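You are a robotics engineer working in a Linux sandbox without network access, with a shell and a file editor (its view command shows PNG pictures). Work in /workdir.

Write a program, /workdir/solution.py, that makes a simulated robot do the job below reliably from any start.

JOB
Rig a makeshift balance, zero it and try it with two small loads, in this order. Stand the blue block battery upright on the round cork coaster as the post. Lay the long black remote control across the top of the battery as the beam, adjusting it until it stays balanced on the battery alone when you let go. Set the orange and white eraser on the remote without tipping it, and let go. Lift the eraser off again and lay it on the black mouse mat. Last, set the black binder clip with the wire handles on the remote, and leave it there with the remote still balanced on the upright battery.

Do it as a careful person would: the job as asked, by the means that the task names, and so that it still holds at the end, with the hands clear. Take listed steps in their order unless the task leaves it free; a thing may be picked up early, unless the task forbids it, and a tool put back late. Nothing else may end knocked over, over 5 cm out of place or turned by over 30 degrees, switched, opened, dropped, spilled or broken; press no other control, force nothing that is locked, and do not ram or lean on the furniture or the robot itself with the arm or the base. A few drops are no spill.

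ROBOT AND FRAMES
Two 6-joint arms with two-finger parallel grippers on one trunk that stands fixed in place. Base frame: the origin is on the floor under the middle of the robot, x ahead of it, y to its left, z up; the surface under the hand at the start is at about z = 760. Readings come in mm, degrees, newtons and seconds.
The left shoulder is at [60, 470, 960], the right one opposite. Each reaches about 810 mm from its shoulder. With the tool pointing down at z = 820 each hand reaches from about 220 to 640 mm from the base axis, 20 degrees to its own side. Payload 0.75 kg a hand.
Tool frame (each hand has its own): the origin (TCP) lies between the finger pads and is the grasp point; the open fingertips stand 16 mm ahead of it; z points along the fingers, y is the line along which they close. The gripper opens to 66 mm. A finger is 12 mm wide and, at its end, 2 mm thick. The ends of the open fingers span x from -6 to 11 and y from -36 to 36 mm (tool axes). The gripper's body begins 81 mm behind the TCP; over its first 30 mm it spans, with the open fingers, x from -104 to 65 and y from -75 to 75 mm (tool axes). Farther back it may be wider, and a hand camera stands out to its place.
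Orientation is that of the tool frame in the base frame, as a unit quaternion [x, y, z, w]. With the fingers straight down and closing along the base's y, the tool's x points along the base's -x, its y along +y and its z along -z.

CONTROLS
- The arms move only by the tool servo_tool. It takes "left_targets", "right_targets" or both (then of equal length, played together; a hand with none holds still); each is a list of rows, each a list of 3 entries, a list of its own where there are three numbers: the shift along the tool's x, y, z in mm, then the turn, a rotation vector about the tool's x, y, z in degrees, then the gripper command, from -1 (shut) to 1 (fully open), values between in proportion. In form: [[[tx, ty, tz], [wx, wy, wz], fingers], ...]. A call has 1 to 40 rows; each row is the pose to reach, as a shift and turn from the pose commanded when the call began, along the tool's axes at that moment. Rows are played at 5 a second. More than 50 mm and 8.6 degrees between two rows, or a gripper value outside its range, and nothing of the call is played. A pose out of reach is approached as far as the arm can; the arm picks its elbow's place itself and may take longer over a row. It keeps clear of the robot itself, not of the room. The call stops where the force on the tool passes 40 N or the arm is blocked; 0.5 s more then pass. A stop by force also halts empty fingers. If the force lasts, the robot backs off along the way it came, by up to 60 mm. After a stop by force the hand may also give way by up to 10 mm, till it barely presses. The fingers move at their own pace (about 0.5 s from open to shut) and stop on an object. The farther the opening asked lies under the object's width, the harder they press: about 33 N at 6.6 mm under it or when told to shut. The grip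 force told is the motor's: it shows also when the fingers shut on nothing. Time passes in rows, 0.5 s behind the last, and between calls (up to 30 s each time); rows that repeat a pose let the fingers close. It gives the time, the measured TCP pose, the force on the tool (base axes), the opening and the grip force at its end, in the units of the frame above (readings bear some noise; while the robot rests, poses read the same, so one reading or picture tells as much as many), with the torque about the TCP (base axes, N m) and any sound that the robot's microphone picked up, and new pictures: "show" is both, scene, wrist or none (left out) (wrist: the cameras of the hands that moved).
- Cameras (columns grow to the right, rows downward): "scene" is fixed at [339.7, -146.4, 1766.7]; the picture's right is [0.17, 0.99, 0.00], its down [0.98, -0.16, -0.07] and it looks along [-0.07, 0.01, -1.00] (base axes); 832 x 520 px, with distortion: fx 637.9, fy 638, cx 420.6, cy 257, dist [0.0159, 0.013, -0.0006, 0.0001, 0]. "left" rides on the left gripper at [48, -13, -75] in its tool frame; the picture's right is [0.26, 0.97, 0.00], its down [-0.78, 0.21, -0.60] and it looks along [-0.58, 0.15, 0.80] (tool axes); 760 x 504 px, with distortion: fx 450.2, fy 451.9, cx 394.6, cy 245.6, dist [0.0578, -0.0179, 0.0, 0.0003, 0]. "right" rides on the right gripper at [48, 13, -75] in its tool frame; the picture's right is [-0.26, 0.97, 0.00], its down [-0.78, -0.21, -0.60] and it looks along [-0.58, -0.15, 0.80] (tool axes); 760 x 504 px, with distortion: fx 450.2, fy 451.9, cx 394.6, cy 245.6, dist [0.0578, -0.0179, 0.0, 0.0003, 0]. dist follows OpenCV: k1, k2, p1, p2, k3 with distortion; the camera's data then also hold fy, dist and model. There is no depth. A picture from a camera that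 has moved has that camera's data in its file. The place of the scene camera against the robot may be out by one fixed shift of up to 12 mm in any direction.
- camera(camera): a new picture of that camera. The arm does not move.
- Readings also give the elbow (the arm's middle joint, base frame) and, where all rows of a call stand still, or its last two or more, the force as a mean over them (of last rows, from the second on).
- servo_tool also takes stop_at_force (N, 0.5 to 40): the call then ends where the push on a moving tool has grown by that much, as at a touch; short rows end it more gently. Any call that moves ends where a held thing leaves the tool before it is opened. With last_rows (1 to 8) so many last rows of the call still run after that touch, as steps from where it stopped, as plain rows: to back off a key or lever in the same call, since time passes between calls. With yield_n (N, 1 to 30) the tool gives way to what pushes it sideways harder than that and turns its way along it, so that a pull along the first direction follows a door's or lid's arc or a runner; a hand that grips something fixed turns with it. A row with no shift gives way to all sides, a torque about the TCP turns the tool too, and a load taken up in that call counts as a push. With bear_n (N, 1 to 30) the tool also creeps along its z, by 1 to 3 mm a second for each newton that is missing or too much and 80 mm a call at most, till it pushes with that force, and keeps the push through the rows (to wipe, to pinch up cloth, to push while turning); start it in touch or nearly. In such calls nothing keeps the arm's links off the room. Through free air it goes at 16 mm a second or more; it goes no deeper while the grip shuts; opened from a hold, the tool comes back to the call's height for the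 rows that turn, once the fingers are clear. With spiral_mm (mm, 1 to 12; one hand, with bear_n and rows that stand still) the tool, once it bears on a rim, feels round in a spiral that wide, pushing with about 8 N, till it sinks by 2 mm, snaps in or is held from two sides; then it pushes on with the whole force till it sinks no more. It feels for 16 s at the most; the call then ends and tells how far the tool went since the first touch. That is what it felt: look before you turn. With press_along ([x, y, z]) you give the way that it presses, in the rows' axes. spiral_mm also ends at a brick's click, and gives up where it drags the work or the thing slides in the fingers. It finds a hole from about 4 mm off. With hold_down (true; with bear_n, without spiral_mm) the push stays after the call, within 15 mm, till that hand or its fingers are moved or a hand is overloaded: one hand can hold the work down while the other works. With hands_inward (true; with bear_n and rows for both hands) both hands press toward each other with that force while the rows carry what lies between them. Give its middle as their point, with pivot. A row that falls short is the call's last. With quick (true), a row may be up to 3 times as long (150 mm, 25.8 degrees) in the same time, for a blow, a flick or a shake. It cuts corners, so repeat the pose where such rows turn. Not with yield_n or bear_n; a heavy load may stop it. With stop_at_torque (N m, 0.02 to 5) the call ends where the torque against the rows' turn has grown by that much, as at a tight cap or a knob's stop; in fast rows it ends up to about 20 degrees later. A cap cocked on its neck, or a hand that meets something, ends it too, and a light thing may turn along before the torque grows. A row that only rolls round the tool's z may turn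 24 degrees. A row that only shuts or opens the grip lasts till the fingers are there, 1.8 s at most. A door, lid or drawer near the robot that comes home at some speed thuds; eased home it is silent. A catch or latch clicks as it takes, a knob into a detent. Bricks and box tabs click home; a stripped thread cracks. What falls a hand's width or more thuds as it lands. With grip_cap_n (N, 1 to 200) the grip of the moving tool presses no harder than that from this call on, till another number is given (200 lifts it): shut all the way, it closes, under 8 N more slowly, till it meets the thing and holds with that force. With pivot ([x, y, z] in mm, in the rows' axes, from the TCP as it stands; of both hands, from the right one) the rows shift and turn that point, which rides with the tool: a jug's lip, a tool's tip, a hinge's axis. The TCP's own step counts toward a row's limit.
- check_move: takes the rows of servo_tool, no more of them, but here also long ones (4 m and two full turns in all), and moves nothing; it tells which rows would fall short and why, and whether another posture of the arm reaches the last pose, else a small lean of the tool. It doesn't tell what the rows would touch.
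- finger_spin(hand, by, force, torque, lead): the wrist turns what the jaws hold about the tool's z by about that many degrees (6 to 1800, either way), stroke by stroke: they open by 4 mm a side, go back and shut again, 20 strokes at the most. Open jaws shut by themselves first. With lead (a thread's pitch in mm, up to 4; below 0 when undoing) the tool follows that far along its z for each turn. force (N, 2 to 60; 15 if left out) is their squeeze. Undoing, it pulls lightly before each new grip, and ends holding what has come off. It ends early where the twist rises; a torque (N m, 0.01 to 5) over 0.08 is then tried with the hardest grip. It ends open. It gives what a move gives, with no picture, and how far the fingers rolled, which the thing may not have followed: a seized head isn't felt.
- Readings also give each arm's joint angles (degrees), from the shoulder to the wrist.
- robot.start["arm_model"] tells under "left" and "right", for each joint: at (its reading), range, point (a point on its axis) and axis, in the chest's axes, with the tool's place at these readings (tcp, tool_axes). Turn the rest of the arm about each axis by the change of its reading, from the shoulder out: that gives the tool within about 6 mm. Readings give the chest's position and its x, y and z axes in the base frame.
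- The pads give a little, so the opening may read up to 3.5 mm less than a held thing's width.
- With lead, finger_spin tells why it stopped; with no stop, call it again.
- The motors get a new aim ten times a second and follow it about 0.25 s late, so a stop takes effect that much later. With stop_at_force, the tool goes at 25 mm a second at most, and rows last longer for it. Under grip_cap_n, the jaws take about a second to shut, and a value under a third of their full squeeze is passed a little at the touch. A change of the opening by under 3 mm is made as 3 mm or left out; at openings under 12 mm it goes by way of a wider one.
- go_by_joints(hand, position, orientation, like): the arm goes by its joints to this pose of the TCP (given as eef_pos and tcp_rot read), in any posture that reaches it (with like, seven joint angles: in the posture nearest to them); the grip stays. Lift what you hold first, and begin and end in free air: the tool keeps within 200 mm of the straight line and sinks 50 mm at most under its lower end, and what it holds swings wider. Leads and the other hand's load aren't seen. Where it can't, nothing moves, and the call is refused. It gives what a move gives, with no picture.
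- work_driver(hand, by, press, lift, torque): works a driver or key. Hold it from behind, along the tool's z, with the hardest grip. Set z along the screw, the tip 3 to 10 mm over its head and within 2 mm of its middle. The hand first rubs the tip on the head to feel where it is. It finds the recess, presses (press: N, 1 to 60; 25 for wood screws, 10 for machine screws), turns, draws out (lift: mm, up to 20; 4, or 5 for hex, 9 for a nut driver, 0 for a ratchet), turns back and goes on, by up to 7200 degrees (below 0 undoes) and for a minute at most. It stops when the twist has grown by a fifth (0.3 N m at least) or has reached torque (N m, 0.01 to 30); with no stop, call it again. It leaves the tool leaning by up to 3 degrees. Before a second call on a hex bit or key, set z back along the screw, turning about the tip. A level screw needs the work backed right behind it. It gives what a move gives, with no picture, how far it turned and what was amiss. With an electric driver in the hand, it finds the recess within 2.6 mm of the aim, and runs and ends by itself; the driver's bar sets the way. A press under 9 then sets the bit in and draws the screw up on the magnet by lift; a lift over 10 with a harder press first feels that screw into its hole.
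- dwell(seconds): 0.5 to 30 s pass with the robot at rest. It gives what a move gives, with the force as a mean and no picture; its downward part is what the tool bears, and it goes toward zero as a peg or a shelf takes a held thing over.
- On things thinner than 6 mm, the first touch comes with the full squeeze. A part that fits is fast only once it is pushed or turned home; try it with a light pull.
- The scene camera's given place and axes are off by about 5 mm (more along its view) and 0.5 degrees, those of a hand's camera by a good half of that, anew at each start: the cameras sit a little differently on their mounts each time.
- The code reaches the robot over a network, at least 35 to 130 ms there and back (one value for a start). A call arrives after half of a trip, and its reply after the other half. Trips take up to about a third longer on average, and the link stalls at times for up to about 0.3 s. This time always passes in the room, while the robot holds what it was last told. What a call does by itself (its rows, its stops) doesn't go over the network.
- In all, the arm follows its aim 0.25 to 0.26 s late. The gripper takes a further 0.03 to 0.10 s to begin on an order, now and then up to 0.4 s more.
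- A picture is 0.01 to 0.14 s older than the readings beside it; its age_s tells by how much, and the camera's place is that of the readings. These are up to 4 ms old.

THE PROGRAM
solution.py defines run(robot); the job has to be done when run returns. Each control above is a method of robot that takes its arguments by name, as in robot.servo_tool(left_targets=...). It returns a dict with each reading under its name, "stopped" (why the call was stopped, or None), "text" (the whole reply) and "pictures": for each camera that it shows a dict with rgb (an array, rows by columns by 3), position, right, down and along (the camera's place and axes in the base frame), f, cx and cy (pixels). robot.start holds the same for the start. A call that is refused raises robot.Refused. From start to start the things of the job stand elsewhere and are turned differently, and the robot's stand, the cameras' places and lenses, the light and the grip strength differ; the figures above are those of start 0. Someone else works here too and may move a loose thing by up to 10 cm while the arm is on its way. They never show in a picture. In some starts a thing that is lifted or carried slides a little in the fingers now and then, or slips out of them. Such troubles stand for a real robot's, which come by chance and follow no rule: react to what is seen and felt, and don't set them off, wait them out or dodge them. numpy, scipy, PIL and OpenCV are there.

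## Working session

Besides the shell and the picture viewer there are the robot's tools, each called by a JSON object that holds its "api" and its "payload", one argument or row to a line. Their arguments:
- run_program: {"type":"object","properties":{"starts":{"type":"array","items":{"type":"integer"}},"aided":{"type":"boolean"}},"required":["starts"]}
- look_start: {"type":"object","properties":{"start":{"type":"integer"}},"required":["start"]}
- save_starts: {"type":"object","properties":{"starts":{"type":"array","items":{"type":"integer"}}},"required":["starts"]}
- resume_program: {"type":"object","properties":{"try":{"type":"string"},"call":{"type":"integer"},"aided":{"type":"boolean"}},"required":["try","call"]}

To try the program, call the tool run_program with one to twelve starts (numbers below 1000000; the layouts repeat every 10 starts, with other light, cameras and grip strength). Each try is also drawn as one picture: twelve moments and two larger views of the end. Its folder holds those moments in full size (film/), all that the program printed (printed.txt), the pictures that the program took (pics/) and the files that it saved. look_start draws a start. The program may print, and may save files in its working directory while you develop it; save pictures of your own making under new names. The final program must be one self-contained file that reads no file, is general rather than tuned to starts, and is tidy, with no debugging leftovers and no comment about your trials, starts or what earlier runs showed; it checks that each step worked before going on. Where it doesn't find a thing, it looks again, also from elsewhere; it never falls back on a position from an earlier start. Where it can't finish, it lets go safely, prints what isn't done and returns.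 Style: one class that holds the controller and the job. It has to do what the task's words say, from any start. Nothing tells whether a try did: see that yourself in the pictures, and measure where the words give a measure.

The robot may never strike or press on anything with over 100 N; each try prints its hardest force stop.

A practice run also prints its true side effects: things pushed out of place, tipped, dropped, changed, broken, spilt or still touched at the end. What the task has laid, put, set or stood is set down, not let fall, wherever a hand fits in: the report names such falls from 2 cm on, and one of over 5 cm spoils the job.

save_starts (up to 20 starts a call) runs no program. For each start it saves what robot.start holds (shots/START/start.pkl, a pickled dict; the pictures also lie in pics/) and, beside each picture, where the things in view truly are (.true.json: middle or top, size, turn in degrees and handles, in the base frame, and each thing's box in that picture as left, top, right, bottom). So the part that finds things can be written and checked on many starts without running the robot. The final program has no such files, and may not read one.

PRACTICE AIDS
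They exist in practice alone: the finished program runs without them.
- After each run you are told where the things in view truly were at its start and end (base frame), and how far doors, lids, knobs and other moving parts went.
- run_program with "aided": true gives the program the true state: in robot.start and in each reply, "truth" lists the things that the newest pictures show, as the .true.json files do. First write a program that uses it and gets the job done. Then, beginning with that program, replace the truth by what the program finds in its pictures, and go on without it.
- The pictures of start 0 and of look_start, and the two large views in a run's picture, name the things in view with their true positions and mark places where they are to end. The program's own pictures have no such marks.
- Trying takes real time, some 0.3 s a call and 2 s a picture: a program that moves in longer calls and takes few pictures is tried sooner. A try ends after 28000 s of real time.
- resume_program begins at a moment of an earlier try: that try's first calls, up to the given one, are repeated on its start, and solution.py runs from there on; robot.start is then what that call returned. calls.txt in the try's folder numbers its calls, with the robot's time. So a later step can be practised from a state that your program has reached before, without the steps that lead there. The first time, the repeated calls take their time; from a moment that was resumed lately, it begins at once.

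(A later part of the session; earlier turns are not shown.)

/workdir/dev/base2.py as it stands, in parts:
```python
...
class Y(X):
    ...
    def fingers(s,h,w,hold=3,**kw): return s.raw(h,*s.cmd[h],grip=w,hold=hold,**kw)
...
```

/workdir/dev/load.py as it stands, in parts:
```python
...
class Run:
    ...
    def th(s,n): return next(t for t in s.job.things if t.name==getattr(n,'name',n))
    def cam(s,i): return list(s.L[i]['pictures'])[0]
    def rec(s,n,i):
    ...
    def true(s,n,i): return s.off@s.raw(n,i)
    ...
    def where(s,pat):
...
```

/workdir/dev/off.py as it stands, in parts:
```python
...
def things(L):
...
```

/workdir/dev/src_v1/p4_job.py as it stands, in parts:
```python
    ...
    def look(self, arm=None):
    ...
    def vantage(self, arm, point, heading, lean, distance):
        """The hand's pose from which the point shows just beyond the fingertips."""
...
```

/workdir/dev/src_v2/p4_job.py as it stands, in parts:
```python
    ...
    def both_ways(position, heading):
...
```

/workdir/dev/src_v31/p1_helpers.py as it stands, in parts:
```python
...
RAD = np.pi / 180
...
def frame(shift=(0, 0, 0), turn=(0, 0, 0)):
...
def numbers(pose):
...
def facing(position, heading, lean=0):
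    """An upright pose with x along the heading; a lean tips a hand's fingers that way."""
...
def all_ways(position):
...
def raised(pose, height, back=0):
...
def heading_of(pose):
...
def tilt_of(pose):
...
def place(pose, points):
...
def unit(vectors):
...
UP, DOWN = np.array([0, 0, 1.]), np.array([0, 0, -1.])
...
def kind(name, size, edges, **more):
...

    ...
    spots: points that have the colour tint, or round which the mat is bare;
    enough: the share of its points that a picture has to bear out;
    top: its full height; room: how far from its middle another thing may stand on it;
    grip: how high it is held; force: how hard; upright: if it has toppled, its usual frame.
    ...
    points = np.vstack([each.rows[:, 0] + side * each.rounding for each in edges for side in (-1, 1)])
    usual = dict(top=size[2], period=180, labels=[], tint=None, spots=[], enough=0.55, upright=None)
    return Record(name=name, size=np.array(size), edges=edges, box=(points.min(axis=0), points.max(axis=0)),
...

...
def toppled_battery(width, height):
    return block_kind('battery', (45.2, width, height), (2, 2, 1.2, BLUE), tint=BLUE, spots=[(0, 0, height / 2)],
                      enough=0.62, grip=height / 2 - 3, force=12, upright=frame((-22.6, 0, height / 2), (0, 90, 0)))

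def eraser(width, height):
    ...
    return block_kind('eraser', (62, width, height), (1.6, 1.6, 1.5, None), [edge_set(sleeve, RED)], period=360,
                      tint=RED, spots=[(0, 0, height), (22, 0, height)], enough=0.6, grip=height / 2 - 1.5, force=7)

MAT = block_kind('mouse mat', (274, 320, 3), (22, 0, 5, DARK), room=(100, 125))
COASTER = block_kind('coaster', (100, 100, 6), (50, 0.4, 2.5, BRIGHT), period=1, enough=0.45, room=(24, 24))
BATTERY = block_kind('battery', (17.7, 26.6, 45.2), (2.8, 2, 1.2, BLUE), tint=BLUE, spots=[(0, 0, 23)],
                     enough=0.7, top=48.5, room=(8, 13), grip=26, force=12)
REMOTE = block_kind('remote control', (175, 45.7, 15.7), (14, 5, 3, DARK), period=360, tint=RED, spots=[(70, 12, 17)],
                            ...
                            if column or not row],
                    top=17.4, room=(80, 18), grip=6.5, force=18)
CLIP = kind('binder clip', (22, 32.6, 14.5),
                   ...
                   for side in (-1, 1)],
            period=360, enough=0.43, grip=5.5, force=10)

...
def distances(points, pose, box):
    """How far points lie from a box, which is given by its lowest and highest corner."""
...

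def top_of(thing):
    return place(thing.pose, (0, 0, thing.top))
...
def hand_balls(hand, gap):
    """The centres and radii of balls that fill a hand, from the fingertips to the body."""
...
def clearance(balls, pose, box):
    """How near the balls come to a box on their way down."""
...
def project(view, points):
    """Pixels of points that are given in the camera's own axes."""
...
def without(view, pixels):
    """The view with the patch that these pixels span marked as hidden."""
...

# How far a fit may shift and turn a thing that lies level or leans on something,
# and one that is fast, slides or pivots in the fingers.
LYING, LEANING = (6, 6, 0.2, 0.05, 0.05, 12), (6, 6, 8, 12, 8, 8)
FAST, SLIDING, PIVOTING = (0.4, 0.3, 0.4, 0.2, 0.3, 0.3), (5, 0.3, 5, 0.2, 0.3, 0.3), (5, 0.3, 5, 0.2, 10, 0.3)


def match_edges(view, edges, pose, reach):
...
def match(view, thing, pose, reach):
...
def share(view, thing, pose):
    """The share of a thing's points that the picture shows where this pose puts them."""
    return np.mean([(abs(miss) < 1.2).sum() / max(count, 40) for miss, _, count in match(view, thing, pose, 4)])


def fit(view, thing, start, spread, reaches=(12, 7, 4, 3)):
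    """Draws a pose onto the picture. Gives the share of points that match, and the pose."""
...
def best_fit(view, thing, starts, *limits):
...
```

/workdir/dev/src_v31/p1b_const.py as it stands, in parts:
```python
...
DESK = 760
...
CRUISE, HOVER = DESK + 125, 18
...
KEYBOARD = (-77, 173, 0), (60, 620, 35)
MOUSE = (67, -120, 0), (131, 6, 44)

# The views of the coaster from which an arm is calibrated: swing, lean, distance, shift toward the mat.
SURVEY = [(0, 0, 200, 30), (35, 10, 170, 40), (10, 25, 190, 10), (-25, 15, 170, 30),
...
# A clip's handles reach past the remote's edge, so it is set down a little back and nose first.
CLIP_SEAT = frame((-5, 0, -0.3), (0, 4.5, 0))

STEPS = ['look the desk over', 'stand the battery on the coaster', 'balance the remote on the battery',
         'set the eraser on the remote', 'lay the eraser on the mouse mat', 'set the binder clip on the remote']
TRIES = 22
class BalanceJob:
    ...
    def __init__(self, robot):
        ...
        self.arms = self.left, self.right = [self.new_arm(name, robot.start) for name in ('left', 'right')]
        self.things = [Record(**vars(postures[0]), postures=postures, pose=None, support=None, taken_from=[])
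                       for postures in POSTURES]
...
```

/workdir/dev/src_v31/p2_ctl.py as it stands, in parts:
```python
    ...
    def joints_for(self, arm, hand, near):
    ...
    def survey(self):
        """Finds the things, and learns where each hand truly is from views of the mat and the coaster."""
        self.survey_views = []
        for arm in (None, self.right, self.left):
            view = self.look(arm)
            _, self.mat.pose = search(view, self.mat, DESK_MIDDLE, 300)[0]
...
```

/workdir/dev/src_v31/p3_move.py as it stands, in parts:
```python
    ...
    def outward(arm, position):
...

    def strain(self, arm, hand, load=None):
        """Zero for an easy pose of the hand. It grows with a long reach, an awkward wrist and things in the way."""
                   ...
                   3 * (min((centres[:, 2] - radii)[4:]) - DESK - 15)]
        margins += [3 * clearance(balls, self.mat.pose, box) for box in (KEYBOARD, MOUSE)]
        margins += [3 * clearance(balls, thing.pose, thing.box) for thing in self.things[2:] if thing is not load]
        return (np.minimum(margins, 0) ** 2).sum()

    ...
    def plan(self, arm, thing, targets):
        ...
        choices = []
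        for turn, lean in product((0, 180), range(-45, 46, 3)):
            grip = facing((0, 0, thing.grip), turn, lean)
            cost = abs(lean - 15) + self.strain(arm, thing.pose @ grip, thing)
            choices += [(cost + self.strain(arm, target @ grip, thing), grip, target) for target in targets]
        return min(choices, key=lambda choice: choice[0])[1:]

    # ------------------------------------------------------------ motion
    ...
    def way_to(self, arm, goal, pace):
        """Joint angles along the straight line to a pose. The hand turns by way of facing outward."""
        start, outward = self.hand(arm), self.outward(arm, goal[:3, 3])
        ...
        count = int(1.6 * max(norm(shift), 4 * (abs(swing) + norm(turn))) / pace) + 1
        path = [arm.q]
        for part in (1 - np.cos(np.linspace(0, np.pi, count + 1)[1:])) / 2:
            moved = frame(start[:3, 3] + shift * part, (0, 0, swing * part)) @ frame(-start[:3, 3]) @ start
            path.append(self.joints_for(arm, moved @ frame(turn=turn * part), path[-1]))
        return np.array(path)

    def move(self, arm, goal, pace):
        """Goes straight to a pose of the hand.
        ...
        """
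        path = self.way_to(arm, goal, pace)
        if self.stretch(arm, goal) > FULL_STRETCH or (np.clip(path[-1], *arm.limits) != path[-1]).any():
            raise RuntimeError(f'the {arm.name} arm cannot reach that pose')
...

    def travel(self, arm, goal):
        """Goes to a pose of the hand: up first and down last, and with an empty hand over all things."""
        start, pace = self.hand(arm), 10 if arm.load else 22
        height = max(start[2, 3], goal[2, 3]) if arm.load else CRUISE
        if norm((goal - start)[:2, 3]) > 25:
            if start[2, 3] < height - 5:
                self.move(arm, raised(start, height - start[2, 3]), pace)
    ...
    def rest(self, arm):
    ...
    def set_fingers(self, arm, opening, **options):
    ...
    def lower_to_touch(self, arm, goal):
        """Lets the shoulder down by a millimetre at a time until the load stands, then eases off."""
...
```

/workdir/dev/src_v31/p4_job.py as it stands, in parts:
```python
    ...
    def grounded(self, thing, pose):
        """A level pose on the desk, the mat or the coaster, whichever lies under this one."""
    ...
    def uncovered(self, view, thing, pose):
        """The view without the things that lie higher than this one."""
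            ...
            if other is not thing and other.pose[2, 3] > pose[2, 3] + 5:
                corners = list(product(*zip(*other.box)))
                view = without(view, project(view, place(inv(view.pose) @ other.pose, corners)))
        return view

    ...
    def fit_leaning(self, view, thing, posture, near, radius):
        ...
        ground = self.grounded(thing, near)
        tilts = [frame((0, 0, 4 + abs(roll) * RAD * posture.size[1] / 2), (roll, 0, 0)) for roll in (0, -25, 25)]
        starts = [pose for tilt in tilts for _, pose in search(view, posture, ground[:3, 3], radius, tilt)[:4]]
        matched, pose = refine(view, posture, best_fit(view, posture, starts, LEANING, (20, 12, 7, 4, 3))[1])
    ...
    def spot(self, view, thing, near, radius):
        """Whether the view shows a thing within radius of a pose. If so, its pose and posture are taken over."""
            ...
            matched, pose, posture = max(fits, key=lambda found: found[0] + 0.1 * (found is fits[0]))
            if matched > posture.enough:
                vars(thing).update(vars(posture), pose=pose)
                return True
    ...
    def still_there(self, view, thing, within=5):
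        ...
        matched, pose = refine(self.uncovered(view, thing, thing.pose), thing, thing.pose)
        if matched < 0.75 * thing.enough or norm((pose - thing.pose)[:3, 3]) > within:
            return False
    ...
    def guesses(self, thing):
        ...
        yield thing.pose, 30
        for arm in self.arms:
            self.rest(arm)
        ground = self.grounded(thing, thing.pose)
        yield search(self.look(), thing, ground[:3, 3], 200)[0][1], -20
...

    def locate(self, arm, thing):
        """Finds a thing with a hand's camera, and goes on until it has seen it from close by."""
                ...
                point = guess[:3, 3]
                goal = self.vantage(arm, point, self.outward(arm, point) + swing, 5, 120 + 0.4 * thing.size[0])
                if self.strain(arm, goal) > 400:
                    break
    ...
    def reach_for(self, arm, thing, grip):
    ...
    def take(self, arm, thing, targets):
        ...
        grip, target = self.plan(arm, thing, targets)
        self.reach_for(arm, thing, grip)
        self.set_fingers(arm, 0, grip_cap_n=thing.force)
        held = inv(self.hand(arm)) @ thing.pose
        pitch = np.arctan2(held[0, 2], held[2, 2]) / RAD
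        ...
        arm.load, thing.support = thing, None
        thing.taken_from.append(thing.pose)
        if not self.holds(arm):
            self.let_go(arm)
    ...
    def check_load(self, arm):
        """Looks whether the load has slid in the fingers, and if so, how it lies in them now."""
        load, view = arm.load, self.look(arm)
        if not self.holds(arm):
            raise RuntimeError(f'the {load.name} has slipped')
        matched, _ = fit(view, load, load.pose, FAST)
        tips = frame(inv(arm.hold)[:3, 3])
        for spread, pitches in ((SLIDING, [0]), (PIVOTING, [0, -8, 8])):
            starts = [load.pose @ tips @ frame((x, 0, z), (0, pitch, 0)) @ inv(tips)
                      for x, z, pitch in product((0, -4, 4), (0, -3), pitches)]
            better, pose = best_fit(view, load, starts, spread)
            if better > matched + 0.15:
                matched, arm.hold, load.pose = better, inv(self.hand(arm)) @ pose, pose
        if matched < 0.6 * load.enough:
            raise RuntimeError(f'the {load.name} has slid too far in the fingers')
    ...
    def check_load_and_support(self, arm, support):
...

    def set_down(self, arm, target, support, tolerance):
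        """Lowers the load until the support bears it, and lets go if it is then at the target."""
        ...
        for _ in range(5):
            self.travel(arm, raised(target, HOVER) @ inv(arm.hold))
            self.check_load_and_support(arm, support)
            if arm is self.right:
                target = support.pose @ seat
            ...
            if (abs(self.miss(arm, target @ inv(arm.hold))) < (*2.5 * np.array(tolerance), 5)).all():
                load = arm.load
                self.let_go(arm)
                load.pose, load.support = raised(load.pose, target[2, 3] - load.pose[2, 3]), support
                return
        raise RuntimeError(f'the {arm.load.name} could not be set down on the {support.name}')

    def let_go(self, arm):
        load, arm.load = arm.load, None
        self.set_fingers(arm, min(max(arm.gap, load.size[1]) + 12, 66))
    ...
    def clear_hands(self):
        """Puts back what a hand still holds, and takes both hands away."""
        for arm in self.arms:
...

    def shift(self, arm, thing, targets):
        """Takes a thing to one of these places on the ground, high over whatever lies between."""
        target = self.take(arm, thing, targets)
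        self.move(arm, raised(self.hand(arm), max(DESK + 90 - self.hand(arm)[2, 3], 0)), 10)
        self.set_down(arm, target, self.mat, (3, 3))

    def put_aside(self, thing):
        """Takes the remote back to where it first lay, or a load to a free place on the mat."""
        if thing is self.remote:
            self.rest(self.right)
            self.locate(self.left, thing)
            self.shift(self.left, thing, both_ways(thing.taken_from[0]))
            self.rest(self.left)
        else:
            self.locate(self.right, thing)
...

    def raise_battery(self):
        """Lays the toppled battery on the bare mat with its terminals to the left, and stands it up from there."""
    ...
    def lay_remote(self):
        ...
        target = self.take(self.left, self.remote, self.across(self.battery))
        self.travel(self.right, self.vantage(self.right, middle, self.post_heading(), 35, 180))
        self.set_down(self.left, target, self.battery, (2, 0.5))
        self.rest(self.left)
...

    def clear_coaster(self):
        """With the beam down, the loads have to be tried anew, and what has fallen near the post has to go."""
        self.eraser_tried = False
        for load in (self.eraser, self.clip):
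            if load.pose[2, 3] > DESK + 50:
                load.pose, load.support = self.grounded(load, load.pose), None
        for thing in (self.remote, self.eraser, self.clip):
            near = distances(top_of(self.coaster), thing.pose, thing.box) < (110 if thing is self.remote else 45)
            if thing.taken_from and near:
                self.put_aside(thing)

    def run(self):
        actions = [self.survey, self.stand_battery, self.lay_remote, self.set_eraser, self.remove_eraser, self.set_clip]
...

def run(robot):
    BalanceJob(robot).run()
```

```bash
cd /workdir; python3 - <<'E'
import re
def sub(f,a,b):
    s=open('src/'+f).read(); assert s.count(a)==1,(f,a,s.count(a)); open('src/'+f,'w').write(s.replace(a,b))

# ---- helpers
sub('p1_helpers.py','''    """The share of a thing's points that the picture shows where this pose puts them."""
    return np.mean([(abs(miss) < 1.2).sum() / max(count, 40) for miss, _, count in match(view, thing, pose, 4)])
''','''    """The share of a thing's points that the picture shows where this pose puts them. Labels count double."""
    shares = [(abs(miss) < 1.2).sum() / max(count, 40) for miss, _, count in match(view, thing, pose, 4)]
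    return np.mean(shares + shares[-1:] if thing.labels else shares)
''')
sub('p1_helpers.py','''# How far a fit may shift and turn a thing that lies level or leans on something,
# and one that is fast, slides or pivots in the fingers.
LYING, LEANING = (6, 6, 0.2, 0.05, 0.05, 12), (6, 6, 8, 12, 8, 8)
FAST, SLIDING, PIVOTING = (0.4, 0.3, 0.4, 0.2, 0.3, 0.3), (5, 0.3, 5, 0.2, 0.3, 0.3), (5, 0.3, 5, 0.2, 10, 0.3)
''','''# How far a fit may shift and turn a thing that lies level or leans on something,
# and one that is fast in the fingers, sinks, also pivots, or also slides along.
LYING, LEANING = (6, 6, 0.2, 0.05, 0.05, 12), (6, 6, 8, 12, 8, 8)
FAST, SINKING = (0.4, 0.3, 0.4, 0.2, 0.3, 0.3), (0.4, 0.3, 5, 0.2, 0.3, 0.3)
PIVOTING, SLIDING = (0.4, 0.3, 5, 0.2, 10, 0.3), (5, 0.3, 5, 0.2, 10, 0.3)
''')
sub('p1_helpers.py','''def top_of(thing):''','''def filling(box, count):
    """A lattice of points that fills a box, with this many along each edge."""
    return np.array(list(product(*np.linspace(*box, count).T)))


def top_of(thing):''')
sub('p1b_const.py','''MOUSE = (67, -120, 0), (131, 6, 44)
''','''MOUSE = (67, -120, 0), (131, 6, 44)
LANE = (-128, 113, 20)  # the way past the keyboard's corner
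''')
sub('p1b_const.py','CLIP_SEAT = frame((-5, 0, -0.3)','CLIP_SEAT = frame((-2.5, 0, -0.3)')

# ---- choosing poses, motion
sub('p3_move.py','''    def strain(self, arm, hand, load=None):''','''    def obstacles(self, load):
        """The poses and boxes of all that stands on the desk, but for this thing."""
        return ([(self.mat.pose, box) for box in (KEYBOARD, MOUSE)]
                + [(thing.pose, thing.box) for thing in self.things[2:] if thing is not load])

    def strain(self, arm, hand, load=None):''')
sub('p3_move.py','''        margins += [3 * clearance(balls, self.mat.pose, box) for box in (KEYBOARD, MOUSE)]
        margins += [3 * clearance(balls, thing.pose, thing.box) for thing in self.things[2:] if thing is not load]
''','''        margins += [3 * clearance(balls, pose, box) for pose, box in self.obstacles(load)]
''')
sub('p3_move.py','''        for turn, lean in product((0, 180), range(-45, 46, 3)):
            grip = facing((0, 0, thing.grip), turn, lean)
            cost = abs(lean - 15) + self.strain(arm, thing.pose @ grip, thing)
            choices += [(cost + self.strain(arm, target @ grip, thing), grip, target) for target in targets]
        return min(choices, key=lambda choice: choice[0])[1:]
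''','''        offsets = range(-45, 46, 15) if thing is self.remote else [0]
        for offset, turn, lean in product(offsets, (0, 180), range(-45, 46, 3)):
            grip = facing((offset, 0, thing.grip), turn, lean)
            cost = 5 * abs(offset) + abs(lean - 15) + self.strain(arm, thing.pose @ grip, thing)
            choices += [(cost + self.strain(arm, target @ grip, thing), grip, target) for target in targets]
        return min(choices, key=lambda choice: choice[0])[1:]
''')
sub('p3_move.py','''        """Joint angles along the straight line to a pose. The hand turns by way of facing outward."""''',
'''        """The hand's poses along the straight line to a goal. It turns by way of facing outward."""''')
sub('p3_move.py','''        path = [arm.q]
        for part in (1 - np.cos(np.linspace(0, np.pi, count + 1)[1:])) / 2:
            moved = frame(start[:3, 3] + shift * part, (0, 0, swing * part)) @ frame(-start[:3, 3]) @ start
            path.append(self.joints_for(arm, moved @ frame(turn=turn * part), path[-1]))
        return np.array(path)
''','''        return [frame(start[:3, 3] + shift * part, (0, 0, swing * part)) @ frame(-start[:3, 3]) @ start
                @ frame(turn=turn * part) for part in (1 - np.cos(np.linspace(0, np.pi, count + 1)[1:])) / 2]
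''')
sub('p3_move.py','''        path = self.way_to(arm, goal, pace)
        if self.stretch''','''        path = [arm.q]
        for hand in self.way_to(arm, goal, pace):
            path.append(self.joints_for(arm, hand, path[-1]))
        path = np.array(path)
        if self.stretch''')
sub('p3_move.py','''    def travel(self, arm, goal):
        """Goes to a pose of the hand: up first and down last, and with an empty hand over all things."""
        start, pace = self.hand(arm), 10 if arm.load else 22
        height = max(start[2, 3], goal[2, 3]) if arm.load else CRUISE
        if norm((goal - start)[:2, 3]) > 25:
''','''    def carrying_height(self, arm, goal):
        """The least height at which the hand and its load clear all that lies on the way to a pose."""
        heights, lattice = [self.hand(arm)[2, 3], goal[2, 3]], place(arm.hold, filling(arm.load.box, 8))
        for hand, (pose, box) in product(self.way_to(arm, goal, 25), self.obstacles(arm.load)):
            centres, radii = hand_balls(hand, arm.gap)
            centres, radii = np.vstack([centres, place(hand, lattice)]), np.pad(radii, (0, len(lattice)))
            over = distances(centres * (1, 1, 0) + pose[2, 3] * UP, pose, box) < radii + 12
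            top = place(pose, filling(box, 2))[:, 2].max()
            heights.extend(top + 14 + hand[2, 3] - (centres[:, 2] - radii)[over])
        return max(heights)

    def travel(self, arm, goal):
        """Goes to a pose of the hand: up first and down last, and over all things."""
        start, pace = self.hand(arm), 10 if arm.load else 22
        if norm((goal - start)[:2, 3]) > 25 or norm(numbers(inv(start) @ goal)[3:]) > 30:
            height = self.carrying_height(arm, goal) if arm.load else CRUISE
''')

# ---- job
sub('p4_job.py','''                corners = list(product(*zip(*other.box)))
                view = without(view, project(view, place(inv(view.pose) @ other.pose, corners)))
''','''                view = without(view, project(view, place(inv(view.pose) @ other.pose, filling(other.box, 2))))
''')
sub('p4_job.py','''        tilts = [frame((0, 0, 4 + abs(roll) * RAD * posture.size[1] / 2), (roll, 0, 0)) for roll in (0, -25, 25)]
''','''        leans = [(0, 0), (-25, 0), (25, 0), (0, -12), (0, 12), (0, -24), (0, 24)]
        tilts = [frame((0, 0, 4 + np.abs(lean) @ posture.size[1::-1] * RAD / 2), (*lean, 0)) for lean in leans]
''')
sub('p4_job.py','''            if matched > posture.enough:
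''','''            depth = min(distances(pose[:3, 3], self.mat.pose, box) for box in (KEYBOARD, MOUSE))
            if matched > posture.enough and (depth > 0 or thing is self.remote):
''')
sub('p4_job.py','''        self.reach_for(arm, thing, grip)
        self.set_fingers(arm, 0, grip_cap_n=thing.force)
''','''        if self.strain(arm, thing.pose @ grip, thing) > 900:
            raise RuntimeError(f'the fingers cannot get at the {thing.name}')
        self.reach_for(arm, thing, grip)
        self.set_fingers(arm, 0, grip_cap_n=thing.force + abs(grip[0, 3]) / 3)
''')
sub('p4_job.py','''        for spread, pitches in ((SLIDING, [0]), (PIVOTING, [0, -8, 8])):
            starts = [load.pose @ tips @ frame((x, 0, z), (0, pitch, 0)) @ inv(tips)
                      for x, z, pitch in product((0, -4, 4), (0, -3), pitches)]
''','''        for spread in (SINKING, PIVOTING, SLIDING):
            shifts, pitches = ([0, -0.8 * free, 0.8 * free] if free > 1 else [0] for free in spread[::4])
            starts = [load.pose @ tips @ frame((x, 0, z), (0, pitch, 0)) @ inv(tips)
                      for x, z, pitch in product(shifts, (0, -4), pitches)]
''')
sub('p4_job.py','''    def set_down(self, arm, target, support, tolerance):''','''    def bring(self, arm, target):
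        """Carries the load to just above a target, and round the keyboard rather than over it."""
        lane = place(self.mat.pose, LANE)
        if arm is self.left and (arm.load.pose[1, 3] > lane[1]) != (target[1, 3] > lane[1]):
            upright = facing(lane, self.outward(arm, lane) + 180 * (arm.hold[1, 1] < 0))
            self.travel(arm, upright @ inv(arm.hold))
        self.travel(arm, raised(target, HOVER) @ inv(arm.hold))

    def set_down(self, arm, target, support, tolerance):''')
sub('p4_job.py','''            self.travel(arm, raised(target, HOVER) @ inv(arm.hold))
            self.check_load_and_support(arm, support)
            if arm''','''            self.bring(arm, target)
            self.check_load_and_support(arm, support)
            if arm''')
sub('p4_job.py','''            load = arm.load
            if load and arm.gap > 3:
                goal = load.taken_from[-1] @ inv(arm.hold)
                for height in (HOVER, 8):
                    self.travel(arm, raised(goal, height))
''','''            load = arm.load
            if load:
                self.set_fingers(arm, 0)
            if load and arm.gap > 3:
                goal = load.taken_from[-1] @ inv(arm.hold)
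                self.bring(arm, load.taken_from[-1])
                self.move(arm, raised(goal, 8), 6)
''')
sub('p4_job.py','''        """Takes a thing to one of these places on the ground, high over whatever lies between."""
        target = self.take(arm, thing, targets)
        self.move(arm, raised(self.hand(arm), max(DESK + 90 - self.hand(arm)[2, 3], 0)), 10)
        self.set_down(arm, target, self.mat, (3, 3))
''','''        """Takes a thing to one of these places on the ground."""
        self.set_down(arm, self.take(arm, thing, targets), self.mat, (3, 3))
''')
E
grep -n "def clear_coaster" -B22 -A40 src/p4_job.py | head -5; python3 - <<'E'
import json
d=json.load(open('/workdir/shots/0/pics/000_scene.true.json')) if False else None
import glob
f=sorted(glob.glob('/workdir/shots/0/**/*scene*.true.json',recursive=True)); print(f)
for t in json.load(open(f[0])): print(t if not isinstance(t,dict) else {k:v for k,v in t.items() if k!='box'})
E
```

```text
292-    def seen_on(self, thing, support):
293-        """Whether a thing was set down on a support, and is seen to be still there."""
294-        if thing.support is support:
295-            self.locate(self.right, thing)
296-            thing.support = support if rests_on(thing, support) else None
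['/workdir/shots/0/pics/000_scene.true.json']
time_s
things
```

```bash
cd /workdir; python3 - <<'E'
def sub(f,a,b):
    s=open('src/'+f).read(); assert s.count(a)==1,(f,a,s.count(a)); open('src/'+f,'w').write(s.replace(a,b))
sub('p3_move.py','''            over = distances(centres * (1, 1, 0) + pose[2, 3] * UP, pose, box) < radii + 12
''','''            over = distances(centres * (1, 1, 0), facing((*pose[:2, 3], 0), heading_of(pose)), box) < radii + 12
''')
sub('p1b_const.py','support=None, taken_from=[])','support=None, origin=None)')
sub('p1b_const.py','LANE = (-128, 113, 20)','LANE = (-128, 113, HOVER)')
sub('p4_job.py','''        thing.taken_from.append(thing.pose)
''','''        if thing.origin is None:
            thing.origin = thing.pose
''')
sub('p4_job.py','''            upright = facing(lane, self.outward(arm, lane) + 180 * (arm.hold[1, 1] < 0))
            self.travel(arm, upright @ inv(arm.hold))
''','''            hand = facing(lane, self.outward(arm, lane) + 180 * (arm.hold[1, 1] < 0)) @ inv(arm.hold)
            self.travel(arm, raised(hand, self.carrying_height(arm, hand) - hand[2, 3]))
''')
sub('p4_job.py','''        """Puts back what a hand still holds, and takes both hands away."""''','''        """Puts down what a hand still holds, and takes both hands away."""''')
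sub('p4_job.py','''                goal = load.taken_from[-1] @ inv(arm.hold)
                self.bring(arm, load.taken_from[-1])
                self.move(arm, raised(goal, 8), 6)
                self.lower_to_touch(arm, goal)
''','''                target = min(self.parking(load), key=lambda pose: self.strain(arm, pose @ inv(arm.hold), load))
                self.bring(arm, target)
                self.move(arm, raised(target, 8) @ inv(arm.hold), 6)
                self.lower_to_touch(arm, target @ inv(arm.hold))
''')
sub('p4_job.py','''    def shift(self, arm, thing, targets):''','''    def parking(self, thing):
        """Poses in which a thing is out of the way: the remote where it first lay, all else on the bare mat."""
        return both_ways(thing.origin) if thing is self.remote else all_ways(self.free_spot(thing))

    def shift(self, arm, thing, targets):''')
s=open('src/p4_job.py').read()
a=s.index('    def put_aside(self, thing):'); b=s.index('    def raise_battery')
s=s[:a]+'''    def put_aside(self, thing):
        arm, other = self.arms if thing is self.remote else self.arms[::-1]
        self.rest(other)
        self.locate(arm, thing)
        self.shift(arm, thing, self.parking(thing))
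        self.rest(self.left)

'''+s[b:]
a=s.index('    def clear_coaster(self):'); b=s.index('def run(robot)')
s=s[:a]+'''    def post_stands(self):
        self.travel(self.right, self.overlook(self.right, self.battery, self.battery.pose))
        return self.battery.support is self.coaster and self.still_there(self.look(self.right), self.battery)

    def clear_coaster(self):
        """With the beam down, the loads have to be tried anew, and what has fallen near the post has to go."""
        self.eraser_tried = False
        for thing in (self.remote, self.eraser, self.clip):
            if thing.pose[2, 3] > DESK + 50:
                thing.pose, thing.support = self.grounded(thing, thing.pose), None
        for thing in (self.remote, self.eraser, self.clip):
            distance = distances(top_of(self.coaster), thing.pose, thing.box)
            crowds = distance < 40 or thing is self.remote and distance < 110 and not self.post_stands()
            if thing.origin is not None and crowds:
                self.put_aside(thing)

    def run(self):
        actions = [self.survey, self.stand_battery, self.lay_remote, self.set_eraser, self.remove_eraser, self.set_clip]
        done, setbacks = 0, []
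        for _ in range(TRIES):
            try:
                if setbacks:
                    self.clear_hands()
                done = self.progress()
                if done == len(STEPS):
                    break
                actions[done]()
                setbacks = []
            except (RuntimeError, self.robot.Refused) as trouble:
                print(f'Setback: {trouble}')
                setbacks.append(str(trouble))
                if setbacks.count(str(trouble)) == 5:
                    break
        try:
            self.clear_hands()
        except (RuntimeError, self.robot.Refused) as trouble:
            print(f'The hands could not be taken away: {trouble}')
        print('The job is done.' if done == len(STEPS) else 'Not done: ' + '; '.join(STEPS[done:]) + '.')


'''+s[b:]
open('src/p4_job.py','w').write(s)
E
grep -n "clear_hands\|def rest" src/*.py; sed -n 1,12p runs/020_start111/trace.txt | cut -c1-140; sed -n 1,14p runs/020_start111/calls.txt | cut -c1-150
```

```text
src/p1_helpers.py:212:def rests_on(thing, support):
src/p3_move.py:143:    def rest(self, arm):
src/p4_job.py:179:    def clear_hands(self):
src/p4_job.py:337:                    self.clear_hands()
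src/p4_job.py:349:            self.clear_hands()
  0     0 clear hands
  4    12 PROGRESS 0
 45   107 left [ 0.4  0.1  0.5 -1.7  0.2 -2.6 -0.0 -1.7  1.5  0.1 -0.2 -0.0  0.3  3.1 -3.0 -0.2 -0.2 -0.1] [-2.2  0.1 -5.3  0.1  0.1 -0.2]
 45   107 right [ -0.0  -0.0  -0.2   0.1   0.5  -4.2   0.1   1.7   1.2   0.6   0.7  -0.0  -0.6  -2.1 -10.8  -0.0   0.2   0.1] [  5.6  -1.0 -
 45   107 views 14 [(0.78, 0.92), (0.77, 0.88), (0.74, 0.9), (0.73, 0.89), (0.7, 0.98), (0.72, 0.99), (0.75, 0.91), (0.8, 0.84), (0.8, 0.95)
 45   107 frame off [-1.9  2.4 -0.0] -0.10
 45   107 PROGRESS 1
 47   112   spot right coaster 0.84 at [428.3  -7.3 763.0] -1 tilt 0.1 | true-est [-0.2 -0.4  0.0] yaw 1 tilt 0
 50   117   spot right battery 1.00/0.41/0.48 at [ 406.1 -128.3  763.2] 0 tilt 0.1 | true-est [ 1.8  0.7 -0.2] yaw -0 tilt 0
 50   117 plan battery lean 15 heading 0>38 strain 0 0
 54   126   measure right battery 0.98 at [ 406.4 -127.2  763.3] 0 tilt 0.1 | true-est [ 1.5 -0.4 -0.3] yaw -0 tilt 0
 61   138   measure right battery 0.91 at [ 405.8 -127.0  762.8] -1 tilt 0.1 | true-est [ 2.1 -0.5  0.2] yaw 1 tilt 0
1 1.6 s servo_tool
2 6.2 s servo_tool
3 7.8 s servo_tool
4 12.4 s servo_tool
5 12.4 s camera
6 26.6 s servo_tool
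7 26.6 s camera
8 30.6 s servo_tool
9 30.6 s camera
10 34.5 s servo_tool
11 36.1 s servo_tool
12 36.2 s camera
13 40.6 s servo_tool
14 40.6 s camera
```

```bash
cd /workdir; python3 - <<'E'
def sub(f,a,b):
    s=open('src/'+f).read(); assert s.count(a)==1,(f,a,s.count(a)); open('src/'+f,'w').write(s.replace(a,b))
sub('p1_helpers.py','''    enough: the share of its points that a picture has to bear out;
''','''    enough, least: the share of its points that a picture has to bear out, anywhere or where it is expected;
''')
sub('p1_helpers.py','enough=0.55, upright=None)','enough=0.6, least=0.45, upright=None)')
sub('p1_helpers.py','''                      enough=0.62, grip=''','''                      enough=0.62, grip=''')
sub('p1_helpers.py','''(22, 0, height)], enough=0.6, grip''','''(22, 0, height)], grip''')
sub('p1_helpers.py','period=1, enough=0.45, room','period=1, enough=0.45, least=0.34, room')
sub('p1_helpers.py','enough=0.7, top=48.5','enough=0.7, least=0.52, top=48.5')
sub('p1_helpers.py','''                    top=17.4, room''','''                    enough=0.52, least=0.41, top=17.4, room''')
sub('p1_helpers.py','period=360, enough=0.43, grip=5.5','period=360, least=0.32, grip=5.5')
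sub('p4_job.py','matched < 0.75 * thing.enough','matched < thing.least')
sub('p4_job.py','matched < 0.6 * load.enough','matched < 0.8 * load.least')
sub('p2_ctl.py','''        self.survey_views = []
        for arm in (None''','''        self.survey_views = []
        self.clear_hands()
        for arm in (None''')
sub('p4_job.py','''                goal = self.vantage(arm, point, self.outward(arm, point) + swing, 5, 120 + 0.4 * thing.size[0])
''','''                goal = self.overlook(arm, thing, point, swing)
''')
sub('p4_job.py','''    def locate(self, arm, thing):''','''    def overlook(self, arm, thing, point, swing=0):
        """A pose of the hand from which all of a thing shows, if it lies at this point."""
        return self.vantage(arm, point, self.outward(arm, point) + swing, 5, 120 + 0.4 * thing.size[0])

    def locate(self, arm, thing):''')
sub('p4_job.py','''        self.travel(self.right, self.overlook(self.right, self.battery, self.battery.pose))
        return self.battery.support''','''        self.travel(self.right, self.overlook(self.right, self.battery, top_of(self.coaster)))
        return self.battery.support''')
sub('p4_job.py','''        for thing in (self.remote, self.eraser, self.clip):
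            if thing.pose[2, 3] > DESK + 50:
                thing.pose, thing.support = self.grounded(thing, thing.pose), None
        for thing in (self.remote, self.eraser, self.clip):
            distance = distances(top_of(self.coaster), thing.pose, thing.box)
            crowds = distance < 40 or thing is self.remote and distance < 110 and not self.post_stands()
            if thing.origin is not None and crowds:
                self.put_aside(thing)
''','''        for load in (self.eraser, self.clip):
            if load.pose[2, 3] > DESK + 50:
                load.pose, load.support = self.grounded(load, load.pose), None
        for thing in (self.remote, self.eraser, self.clip):
            if thing.origin is not None:
                distance = distances(top_of(self.coaster), thing.pose, thing.box)
                if distance < 40 or thing is self.remote and distance < 110 and not self.post_stands():
                    self.put_aside(thing)
''')
sub('p4_job.py','''        self.travel(self.right, self.vantage(self.right, middle, self.post_heading(), 35, 180))
''','''        self.bring(self.left, target)
        self.travel(self.right, self.vantage(self.right, middle, self.post_heading(), 35, 180))
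''')
sub('p4_job.py','''        for arm in self.arms:
            load = arm.load
            if load:''','''        for arm in sorted(self.arms, key=lambda arm: bool(arm.load)):
            load = arm.load
            if load:''')
E
cd dev; cat > t_piv.py <<'E'
from load import *
def go(R,i,hold0=None):
    j=R.job; v=R.view(i); arm=v.arm; load=arm.load
    hold0=arm.hold if hold0 is None else hold0; p0=j.hand(arm)@hold0; tips=frame(inv(hold0)[:3,3]); T=R.true(load,i)
    m0=fit(v,load,p0,FAST)[0]
    o='%s %d %s fast %.2f err %s'%(R.name[-3:],i,load.name[:4],m0,(inv(p0)@T)[:3,3][[0,2]].round(1)); G=[]
    for spread in (SINKING,PIVOTING,SLIDING):
        X,P=([0,-.8*f,.8*f] if f>1 else [0] for f in spread[::4])
        m,p=best_fit(v,load,[p0@tips@frame((x,0,z),(0,pi,0))@inv(tips) for x,z,pi in product(X,(0,-4),P)],spread)
        o+=' | %.2f %s'%(m,numbers(inv(p0)@p)[[0,2,4]].round(1)); G.append(m-m0)
    return o,load.name,m0,G
if sys.argv[1]=='x':
    R=Run('020_start118'); R.view(335); h=R.job.right.hold
    for i in (335,338,366,388): print(go(R,i,h)[0])
    for i in (634,639,659): print(go(R,i)[0])
else:
  S={}
  for run in sys.argv[1:]:
    R=Run(run)
    for i in R.where('  load'):
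        k=max(x for x in R.idx if x<=i and R.cam(x)!='scene' and R.L[x]['state']['arms'][R.cam(x)]['load']); o,n,m0,G=go(R,k)
        S.setdefault(n,[]).append([m0]+G)
        if max(G)>.1: print(o)
  for n,v in S.items(): v=np.array(v); print(n,len(v),'min fast',v[:,0].min(),'gain max',v[:,1:].max(0),'p90',np.percentile(v[:,1:],90,axis=0))
E
python3 t_piv.py x; time python3 t_piv.py 020_start111 020_start117 019_start112 019_start113 020_start118
```

```text
118 335 bind fast 0.57 err [ 0.60  2.20] | 0.57 [-2.10  1.50 -1.20] | 0.66 [ 0.20  0.50 -6.10] | 0.81 [-3.00  2.30 -4.80]
118 338 bind fast 0.45 err [ 1.70  0.00] | 0.62 [-1.00 -0.30 -1.20] | 0.81 [-2.60  2.00 -4.80] | 0.81 [-3.00  2.20 -4.70]
118 366 bind fast 0.69 err [ 1.40 -0.40] | 0.68 [-0.10  1.40  0.30] | 0.67 [-0.20  1.40  0.40] | 0.68 [ 4.70 -1.20 -1.50]
118 388 bind fast 0.65 err [ 0.80 -0.50] | 0.65 [ 0.20  1.30  0.60] | 0.67 [-0.00  1.40  0.90] | 0.68 [ 7.90 -2.80 -1.70]
118 634 remo fast 0.84 err [-0.40 -1.30] | 0.84 [ 0.10  0.40 -0.10] | 0.84 [ 0.10  0.40 -0.10] | 0.84 [ 0.00  0.40 -0.10]
118 639 remo fast 0.80 err [-0.50 -4.20] | 0.81 [-0.30 -2.50 -0.30] | 0.81 [-0.30 -2.50 -0.40] | 0.82 [-0.40 -2.40 -0.40]
118 659 remo fast 0.86 err [-1.20 -3.40] | 0.85 [-0.30 -2.50  0.20] | 0.85 [-0.30 -2.50  0.30] | 0.85 [-0.40 -2.50  0.30]
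111 368 bind fast 0.65 err [ 0.60 -2.30] | 0.76 [-1.70  1.60  0.60] | 0.78 [-2.00  1.90  1.10] | 0.78 [-2.20  2.10  1.20]
117 434 eras fast 0.72 err [ 4.40 -0.20] | 0.73 [ 0.00  1.50  0.10] | 0.85 [ 2.90 -0.70 -1.50] | 0.84 [ 2.90 -0.80 -1.50]
117 437 eras fast 0.77 err [ 3.00  0.90] | 0.78 [ 1.00  0.70 -0.20] | 0.92 [ 2.80 -0.80 -1.10] | 0.93 [ 2.90 -0.90 -1.30]
117 475 bind fast 0.67 err [ 2.60 -0.30] | 0.78 [-1.70  2.40  0.60] | 0.79 [-1.80  2.50  0.80] | 0.79 [-1.90  2.60  0.90]
117 478 bind fast 0.65 err [ 3.70 -1.60] | 0.75 [-1.40  2.10  0.70] | 0.74 [-1.60  2.30  0.90] | 0.74 [-1.80  2.50  1.00]
112 148 batt fast 0.61 err [  1.10 -14.80] | 0.61 [ 0.30  0.20  0.20] | 0.72 [ 1.40 -1.00 -1.90] | 0.73 [ 1.40 -1.00 -1.90]
112 280 remo fast 0.37 err [-0.80 -5.60] | 0.76 [-0.10 -4.90 -0.30] | 0.74 [-0.10 -4.90 -0.30] | 0.76 [-0.50 -4.80 -0.20]
118 308 bind fast 0.69 err [ 2.10  0.10] | 0.83 [-2.10  2.40  0.40] | 0.83 [-2.20  2.50  0.50] | 0.83 [-2.50  2.70  0.60]
118 335 bind fast 0.57 err [ 0.60  2.20] | 0.57 [-2.10  1.50 -1.20] | 0.66 [ 0.20  0.50 -6.10] | 0.81 [-3.00  2.30 -4.80]
118 388 bind fast 0.48 err [ 5.50 -3.70] | 0.47 [ 0.50  0.80  0.70] | 0.59 [-0.40  1.30  2.80] | 0.63 [ 9.00 -4.00  0.10]
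battery 32 min fast 0.43529411764705883 gain max [ 0.03  0.11  0.13] p90 [ 0.01  0.04  0.07]
remote control 37 min fast 0.371619812583668 gain max [ 0.39  0.36  0.39] p90 [ 0.04  0.04  0.06]
eraser 40 min fast 0.7188432835820895 gain max [ 0.01  0.15  0.16] p90 [ 0.01  0.02  0.01]
binder clip 20 min fast 0.47570281124497993 gain max [ 0.14  0.14  0.24] p90 [ 0.11  0.12  0.15]
real	0m51.879s
user	0m51.131s
sys	0m0.787s
```

```bash
cd /workdir; python3 - <<'E'
def sub(f,a,b):
    s=open('src/'+f).read(); assert s.count(a)==1,(f,a,s.count(a)); open('src/'+f,'w').write(s.replace(a,b))
sub('p1_helpers.py','''# and one that is fast in the fingers, sinks, also pivots, or also slides along.
LYING, LEANING = (6, 6, 0.2, 0.05, 0.05, 12), (6, 6, 8, 12, 8, 8)
FAST, SINKING = (0.4, 0.3, 0.4, 0.2, 0.3, 0.3), (0.4, 0.3, 5, 0.2, 0.3, 0.3)
PIVOTING, SLIDING = (0.4, 0.3, 5, 0.2, 10, 0.3), (5, 0.3, 5, 0.2, 10, 0.3)
''','''# and one that is fast, sinks, slides or pivots in the fingers.
LYING, LEANING = (6, 6, 0.2, 0.05, 0.05, 12), (6, 6, 8, 12, 8, 8)
FAST, SINKING = (0.4, 0.3, 0.4, 0.2, 0.3, 0.3), (0.02, 0.3, 5, 0.2, 10, 0.3)
SLIDING, PIVOTING = (5, 0.3, 5, 0.2, 0.3, 0.3), (5, 0.3, 5, 0.2, 10, 0.3)
''')
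sub('p4_job.py','''        """Looks whether the load has slid in the fingers, and if so, how it lies in them now."""
''','''        """Looks whether the load has slid in the fingers, and if so, how it lies in them now.

        The camera looks along the clip, so it cannot tell how far that has slid lengthwise.
        """
''')
sub('p4_job.py','for spread in (SINKING, PIVOTING, SLIDING):','for spread in [SINKING] if load is self.clip else [SLIDING, PIVOTING]:')
E
cd dev; sed -i 's/for spread in (SINKING,PIVOTING,SLIDING):/for spread in (SINKING,SLIDING,PIVOTING):/' t_piv.py; python3 t_piv.py x; python3 t_piv.py 020_start111 020_start117 020_start118 | grep -i "bind"
cat > t_fall.py <<'E'
from load import *
# re-run spot on all logged spot views of a thing
run,pat=sys.argv[1:3]; R=Run(run); j=R.job; th=next(t for t in j.things if pat in t.name)
for i in R.where('spot.*'+pat)[int(sys.argv[3]):int(sys.argv[4])]:
    v=R.view(i); rec=R.rec(th,i); c=place(R.off,rec['centre']); t0=time.time()
    near=facing(place(v.hand,-(120+.4*th.size[0])*unit(inv(v.arm.fingers)[:3,3])),heading_of(th.pose))
    u=j.uncovered(v,th,near); F=[m(u,th,th.postures[0],near,110) for m in (j.fit_level,j.fit_leaning)]
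    print(i,v.arm.name[0],'off %.0f'%norm((c-near[:3,3])[:2]),'tilt',rec['tilt'],' | '.join('%.2f e%.0f t%.0f'%(share(u,th.postures[0],p),norm(place(p,th.size*(0,0,.5))-c),tilt_of(p)) for m,p in F),j.spot(v,th,near,110),'%.1fs'%(time.time()-t0))
E
python3 t_fall.py 020_start114 remote 1 14; python3 t_fall.py 020_start118 remote 1 6;  python3 t_fall.py 020_start118 binder 0 30
```

```text
118 335 bind fast 0.57 err [ 0.60  2.20] | 0.66 [-0.00  0.60 -6.00] | 0.74 [-4.80  3.10 -0.70] | 0.81 [-3.00  2.30 -4.80]
118 338 bind fast 0.45 err [ 1.70  0.00] | 0.68 [ 0.60  0.30 -6.00] | 0.77 [-4.40  2.90 -1.40] | 0.81 [-3.00  2.20 -4.70]
118 366 bind fast 0.69 err [ 1.40 -0.40] | 0.68 [-0.00  1.30  0.40] | 0.65 [-5.00  4.20  1.40] | 0.68 [ 4.70 -1.20 -1.50]
118 388 bind fast 0.65 err [ 0.80 -0.50] | 0.67 [ 0.00  1.40  0.90] | 0.59 [-5.20  4.30  1.80] | 0.68 [ 7.90 -2.80 -1.70]
118 634 remo fast 0.84 err [-0.40 -1.30] | 0.84 [ 0.00  0.40 -0.10] | 0.84 [ 0.10  0.40 -0.10] | 0.84 [ 0.00  0.40 -0.10]
118 639 remo fast 0.80 err [-0.50 -4.20] | 0.83 [-0.00 -2.60 -0.40] | 0.82 [-0.40 -2.50 -0.30] | 0.82 [-0.40 -2.40 -0.40]
118 659 remo fast 0.86 err [-1.20 -3.40] | 0.86 [-0.00 -2.50  0.30] | 0.87 [-0.40 -2.50  0.20] | 0.85 [-0.40 -2.50  0.30]
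111 368 bind fast 0.65 err [ 0.60 -2.30] | 0.69 [-0.00  0.20  0.30] | 0.76 [-2.10  2.00  0.70] | 0.78 [-2.20  2.10  1.20]
117 475 bind fast 0.67 err [ 2.60 -0.30] | 0.67 [ 0.80  0.70 -0.30] | 0.78 [-1.90  2.60  0.70] | 0.79 [-1.90  2.60  0.90]
118 308 bind fast 0.69 err [ 2.10  0.10] | 0.71 [ 0.60  0.70 -0.30] | 0.82 [-2.50  2.70  0.50] | 0.83 [-2.50  2.70  0.60]
118 335 bind fast 0.57 err [ 0.60  2.20] | 0.66 [-0.00  0.60 -6.00] | 0.74 [-4.80  3.10 -0.70] | 0.81 [-3.00  2.30 -4.80]
118 388 bind fast 0.48 err [ 5.50 -3.70] | 0.60 [-0.00  1.00  2.70] | 0.67 [ 9.60 -4.40 -0.20] | 0.63 [ 9.00 -4.00  0.10]
118 390 bind fast 0.63 err [-3.70  0.70] | 0.65 [-0.00 -0.00  0.10] | 0.73 [-4.40  2.60  1.00] | 0.71 [-5.30  2.90  1.90]
binder clip 14 min fast 0.47570281124497993 gain max [ 0.13  0.19  0.24] p90 [ 0.08  0.16  0.15]
117 l off 7 tilt 13 0.15 e99 t0 | 0.75 e1 t12 True 20.3s
119 l off 6 tilt 13 0.27 e108 t0 | 0.78 e2 t14 True 21.7s
123 l off 147 tilt 13 0.44 e153 t0 | 0.47 e153 t5 False 20.4s
125 l off 91 tilt 13 0.21 e185 t0 | 0.76 e1 t12 True 20.1s
127 l off 87 tilt 13 0.33 e159 t0 | 0.41 e162 t22 False 19.9s
129 l off 84 tilt 13 0.28 e84 t0 | 0.79 e4 t13 True 18.5s
131 l off 87 tilt 13 0.26 e103 t0 | 0.77 e3 t14 True 19.5s
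133 l off 93 tilt 13 0.16 e51 t0 | 0.24 e45 t23 False 19.0s
135 l off 96 tilt 13 0.27 e208 t0 | 0.49 e131 t32 False 19.6s
137 l off 160 tilt 13 0.21 e188 t0 | 0.40 e108 t27 False 23.2s
139 l off 71 tilt 13 0.18 e189 t0 | 0.79 e2 t9 True 18.3s
141 l off 49 tilt 13 0.23 e42 t0 | 0.36 e92 t43 False 17.6s
143 l off 139 tilt 13 0.19 e133 t0 | 0.44 e236 t33 False 16.7s
160 l off 136 tilt 20 0.21 e44 t0 | 0.44 e43 t36 False 17.3s
162 l off 139 tilt 20 0.41 e128 t0 | 0.47 e128 t3 False 17.5s
166 l off 13 tilt 20 0.36 e23 t0 | 0.75 e2 t20 True 18.2s
208 r off 5 tilt 0 0.71 e1 t0 | 0.51 e134 t28 True 11.0s
245 r off 3 tilt 0 0.60 e2 t0 | 0.45 e99 t42 True 13.0s
296 r off 10 tilt 0 0.84 e14 t0 | 0.84 e15 t1 True 6.3s
322 r off 14 tilt 6 0.69 e14 t0 | 0.86 e15 t7 True 7.9s
421 r off 36 tilt 97 0.40 e116 t0 | 0.63 e99 t52 True 13.4s
423 r off 104 tilt 97 0.51 e123 t0 | 0.57 e112 t32 False 14.0s
425 r off 121 tilt 97 0.56 e124 t0 | 0.60 e116 t19 False 13.7s
427 r off 120 tilt 97 0.60 e123 t0 | 0.61 e125 t3 True 8.9s
468 r off 119 tilt 97 0.55 e122 t0 | 0.52 e112 t28 False 14.3s
614 r off 119 tilt 97 0.56 e123 t0 | 0.62 e113 t23 True 13.3s
666 r off 120 tilt 97 0.58 e123 t0 | 0.58 e119 t18 False 14.6s
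```

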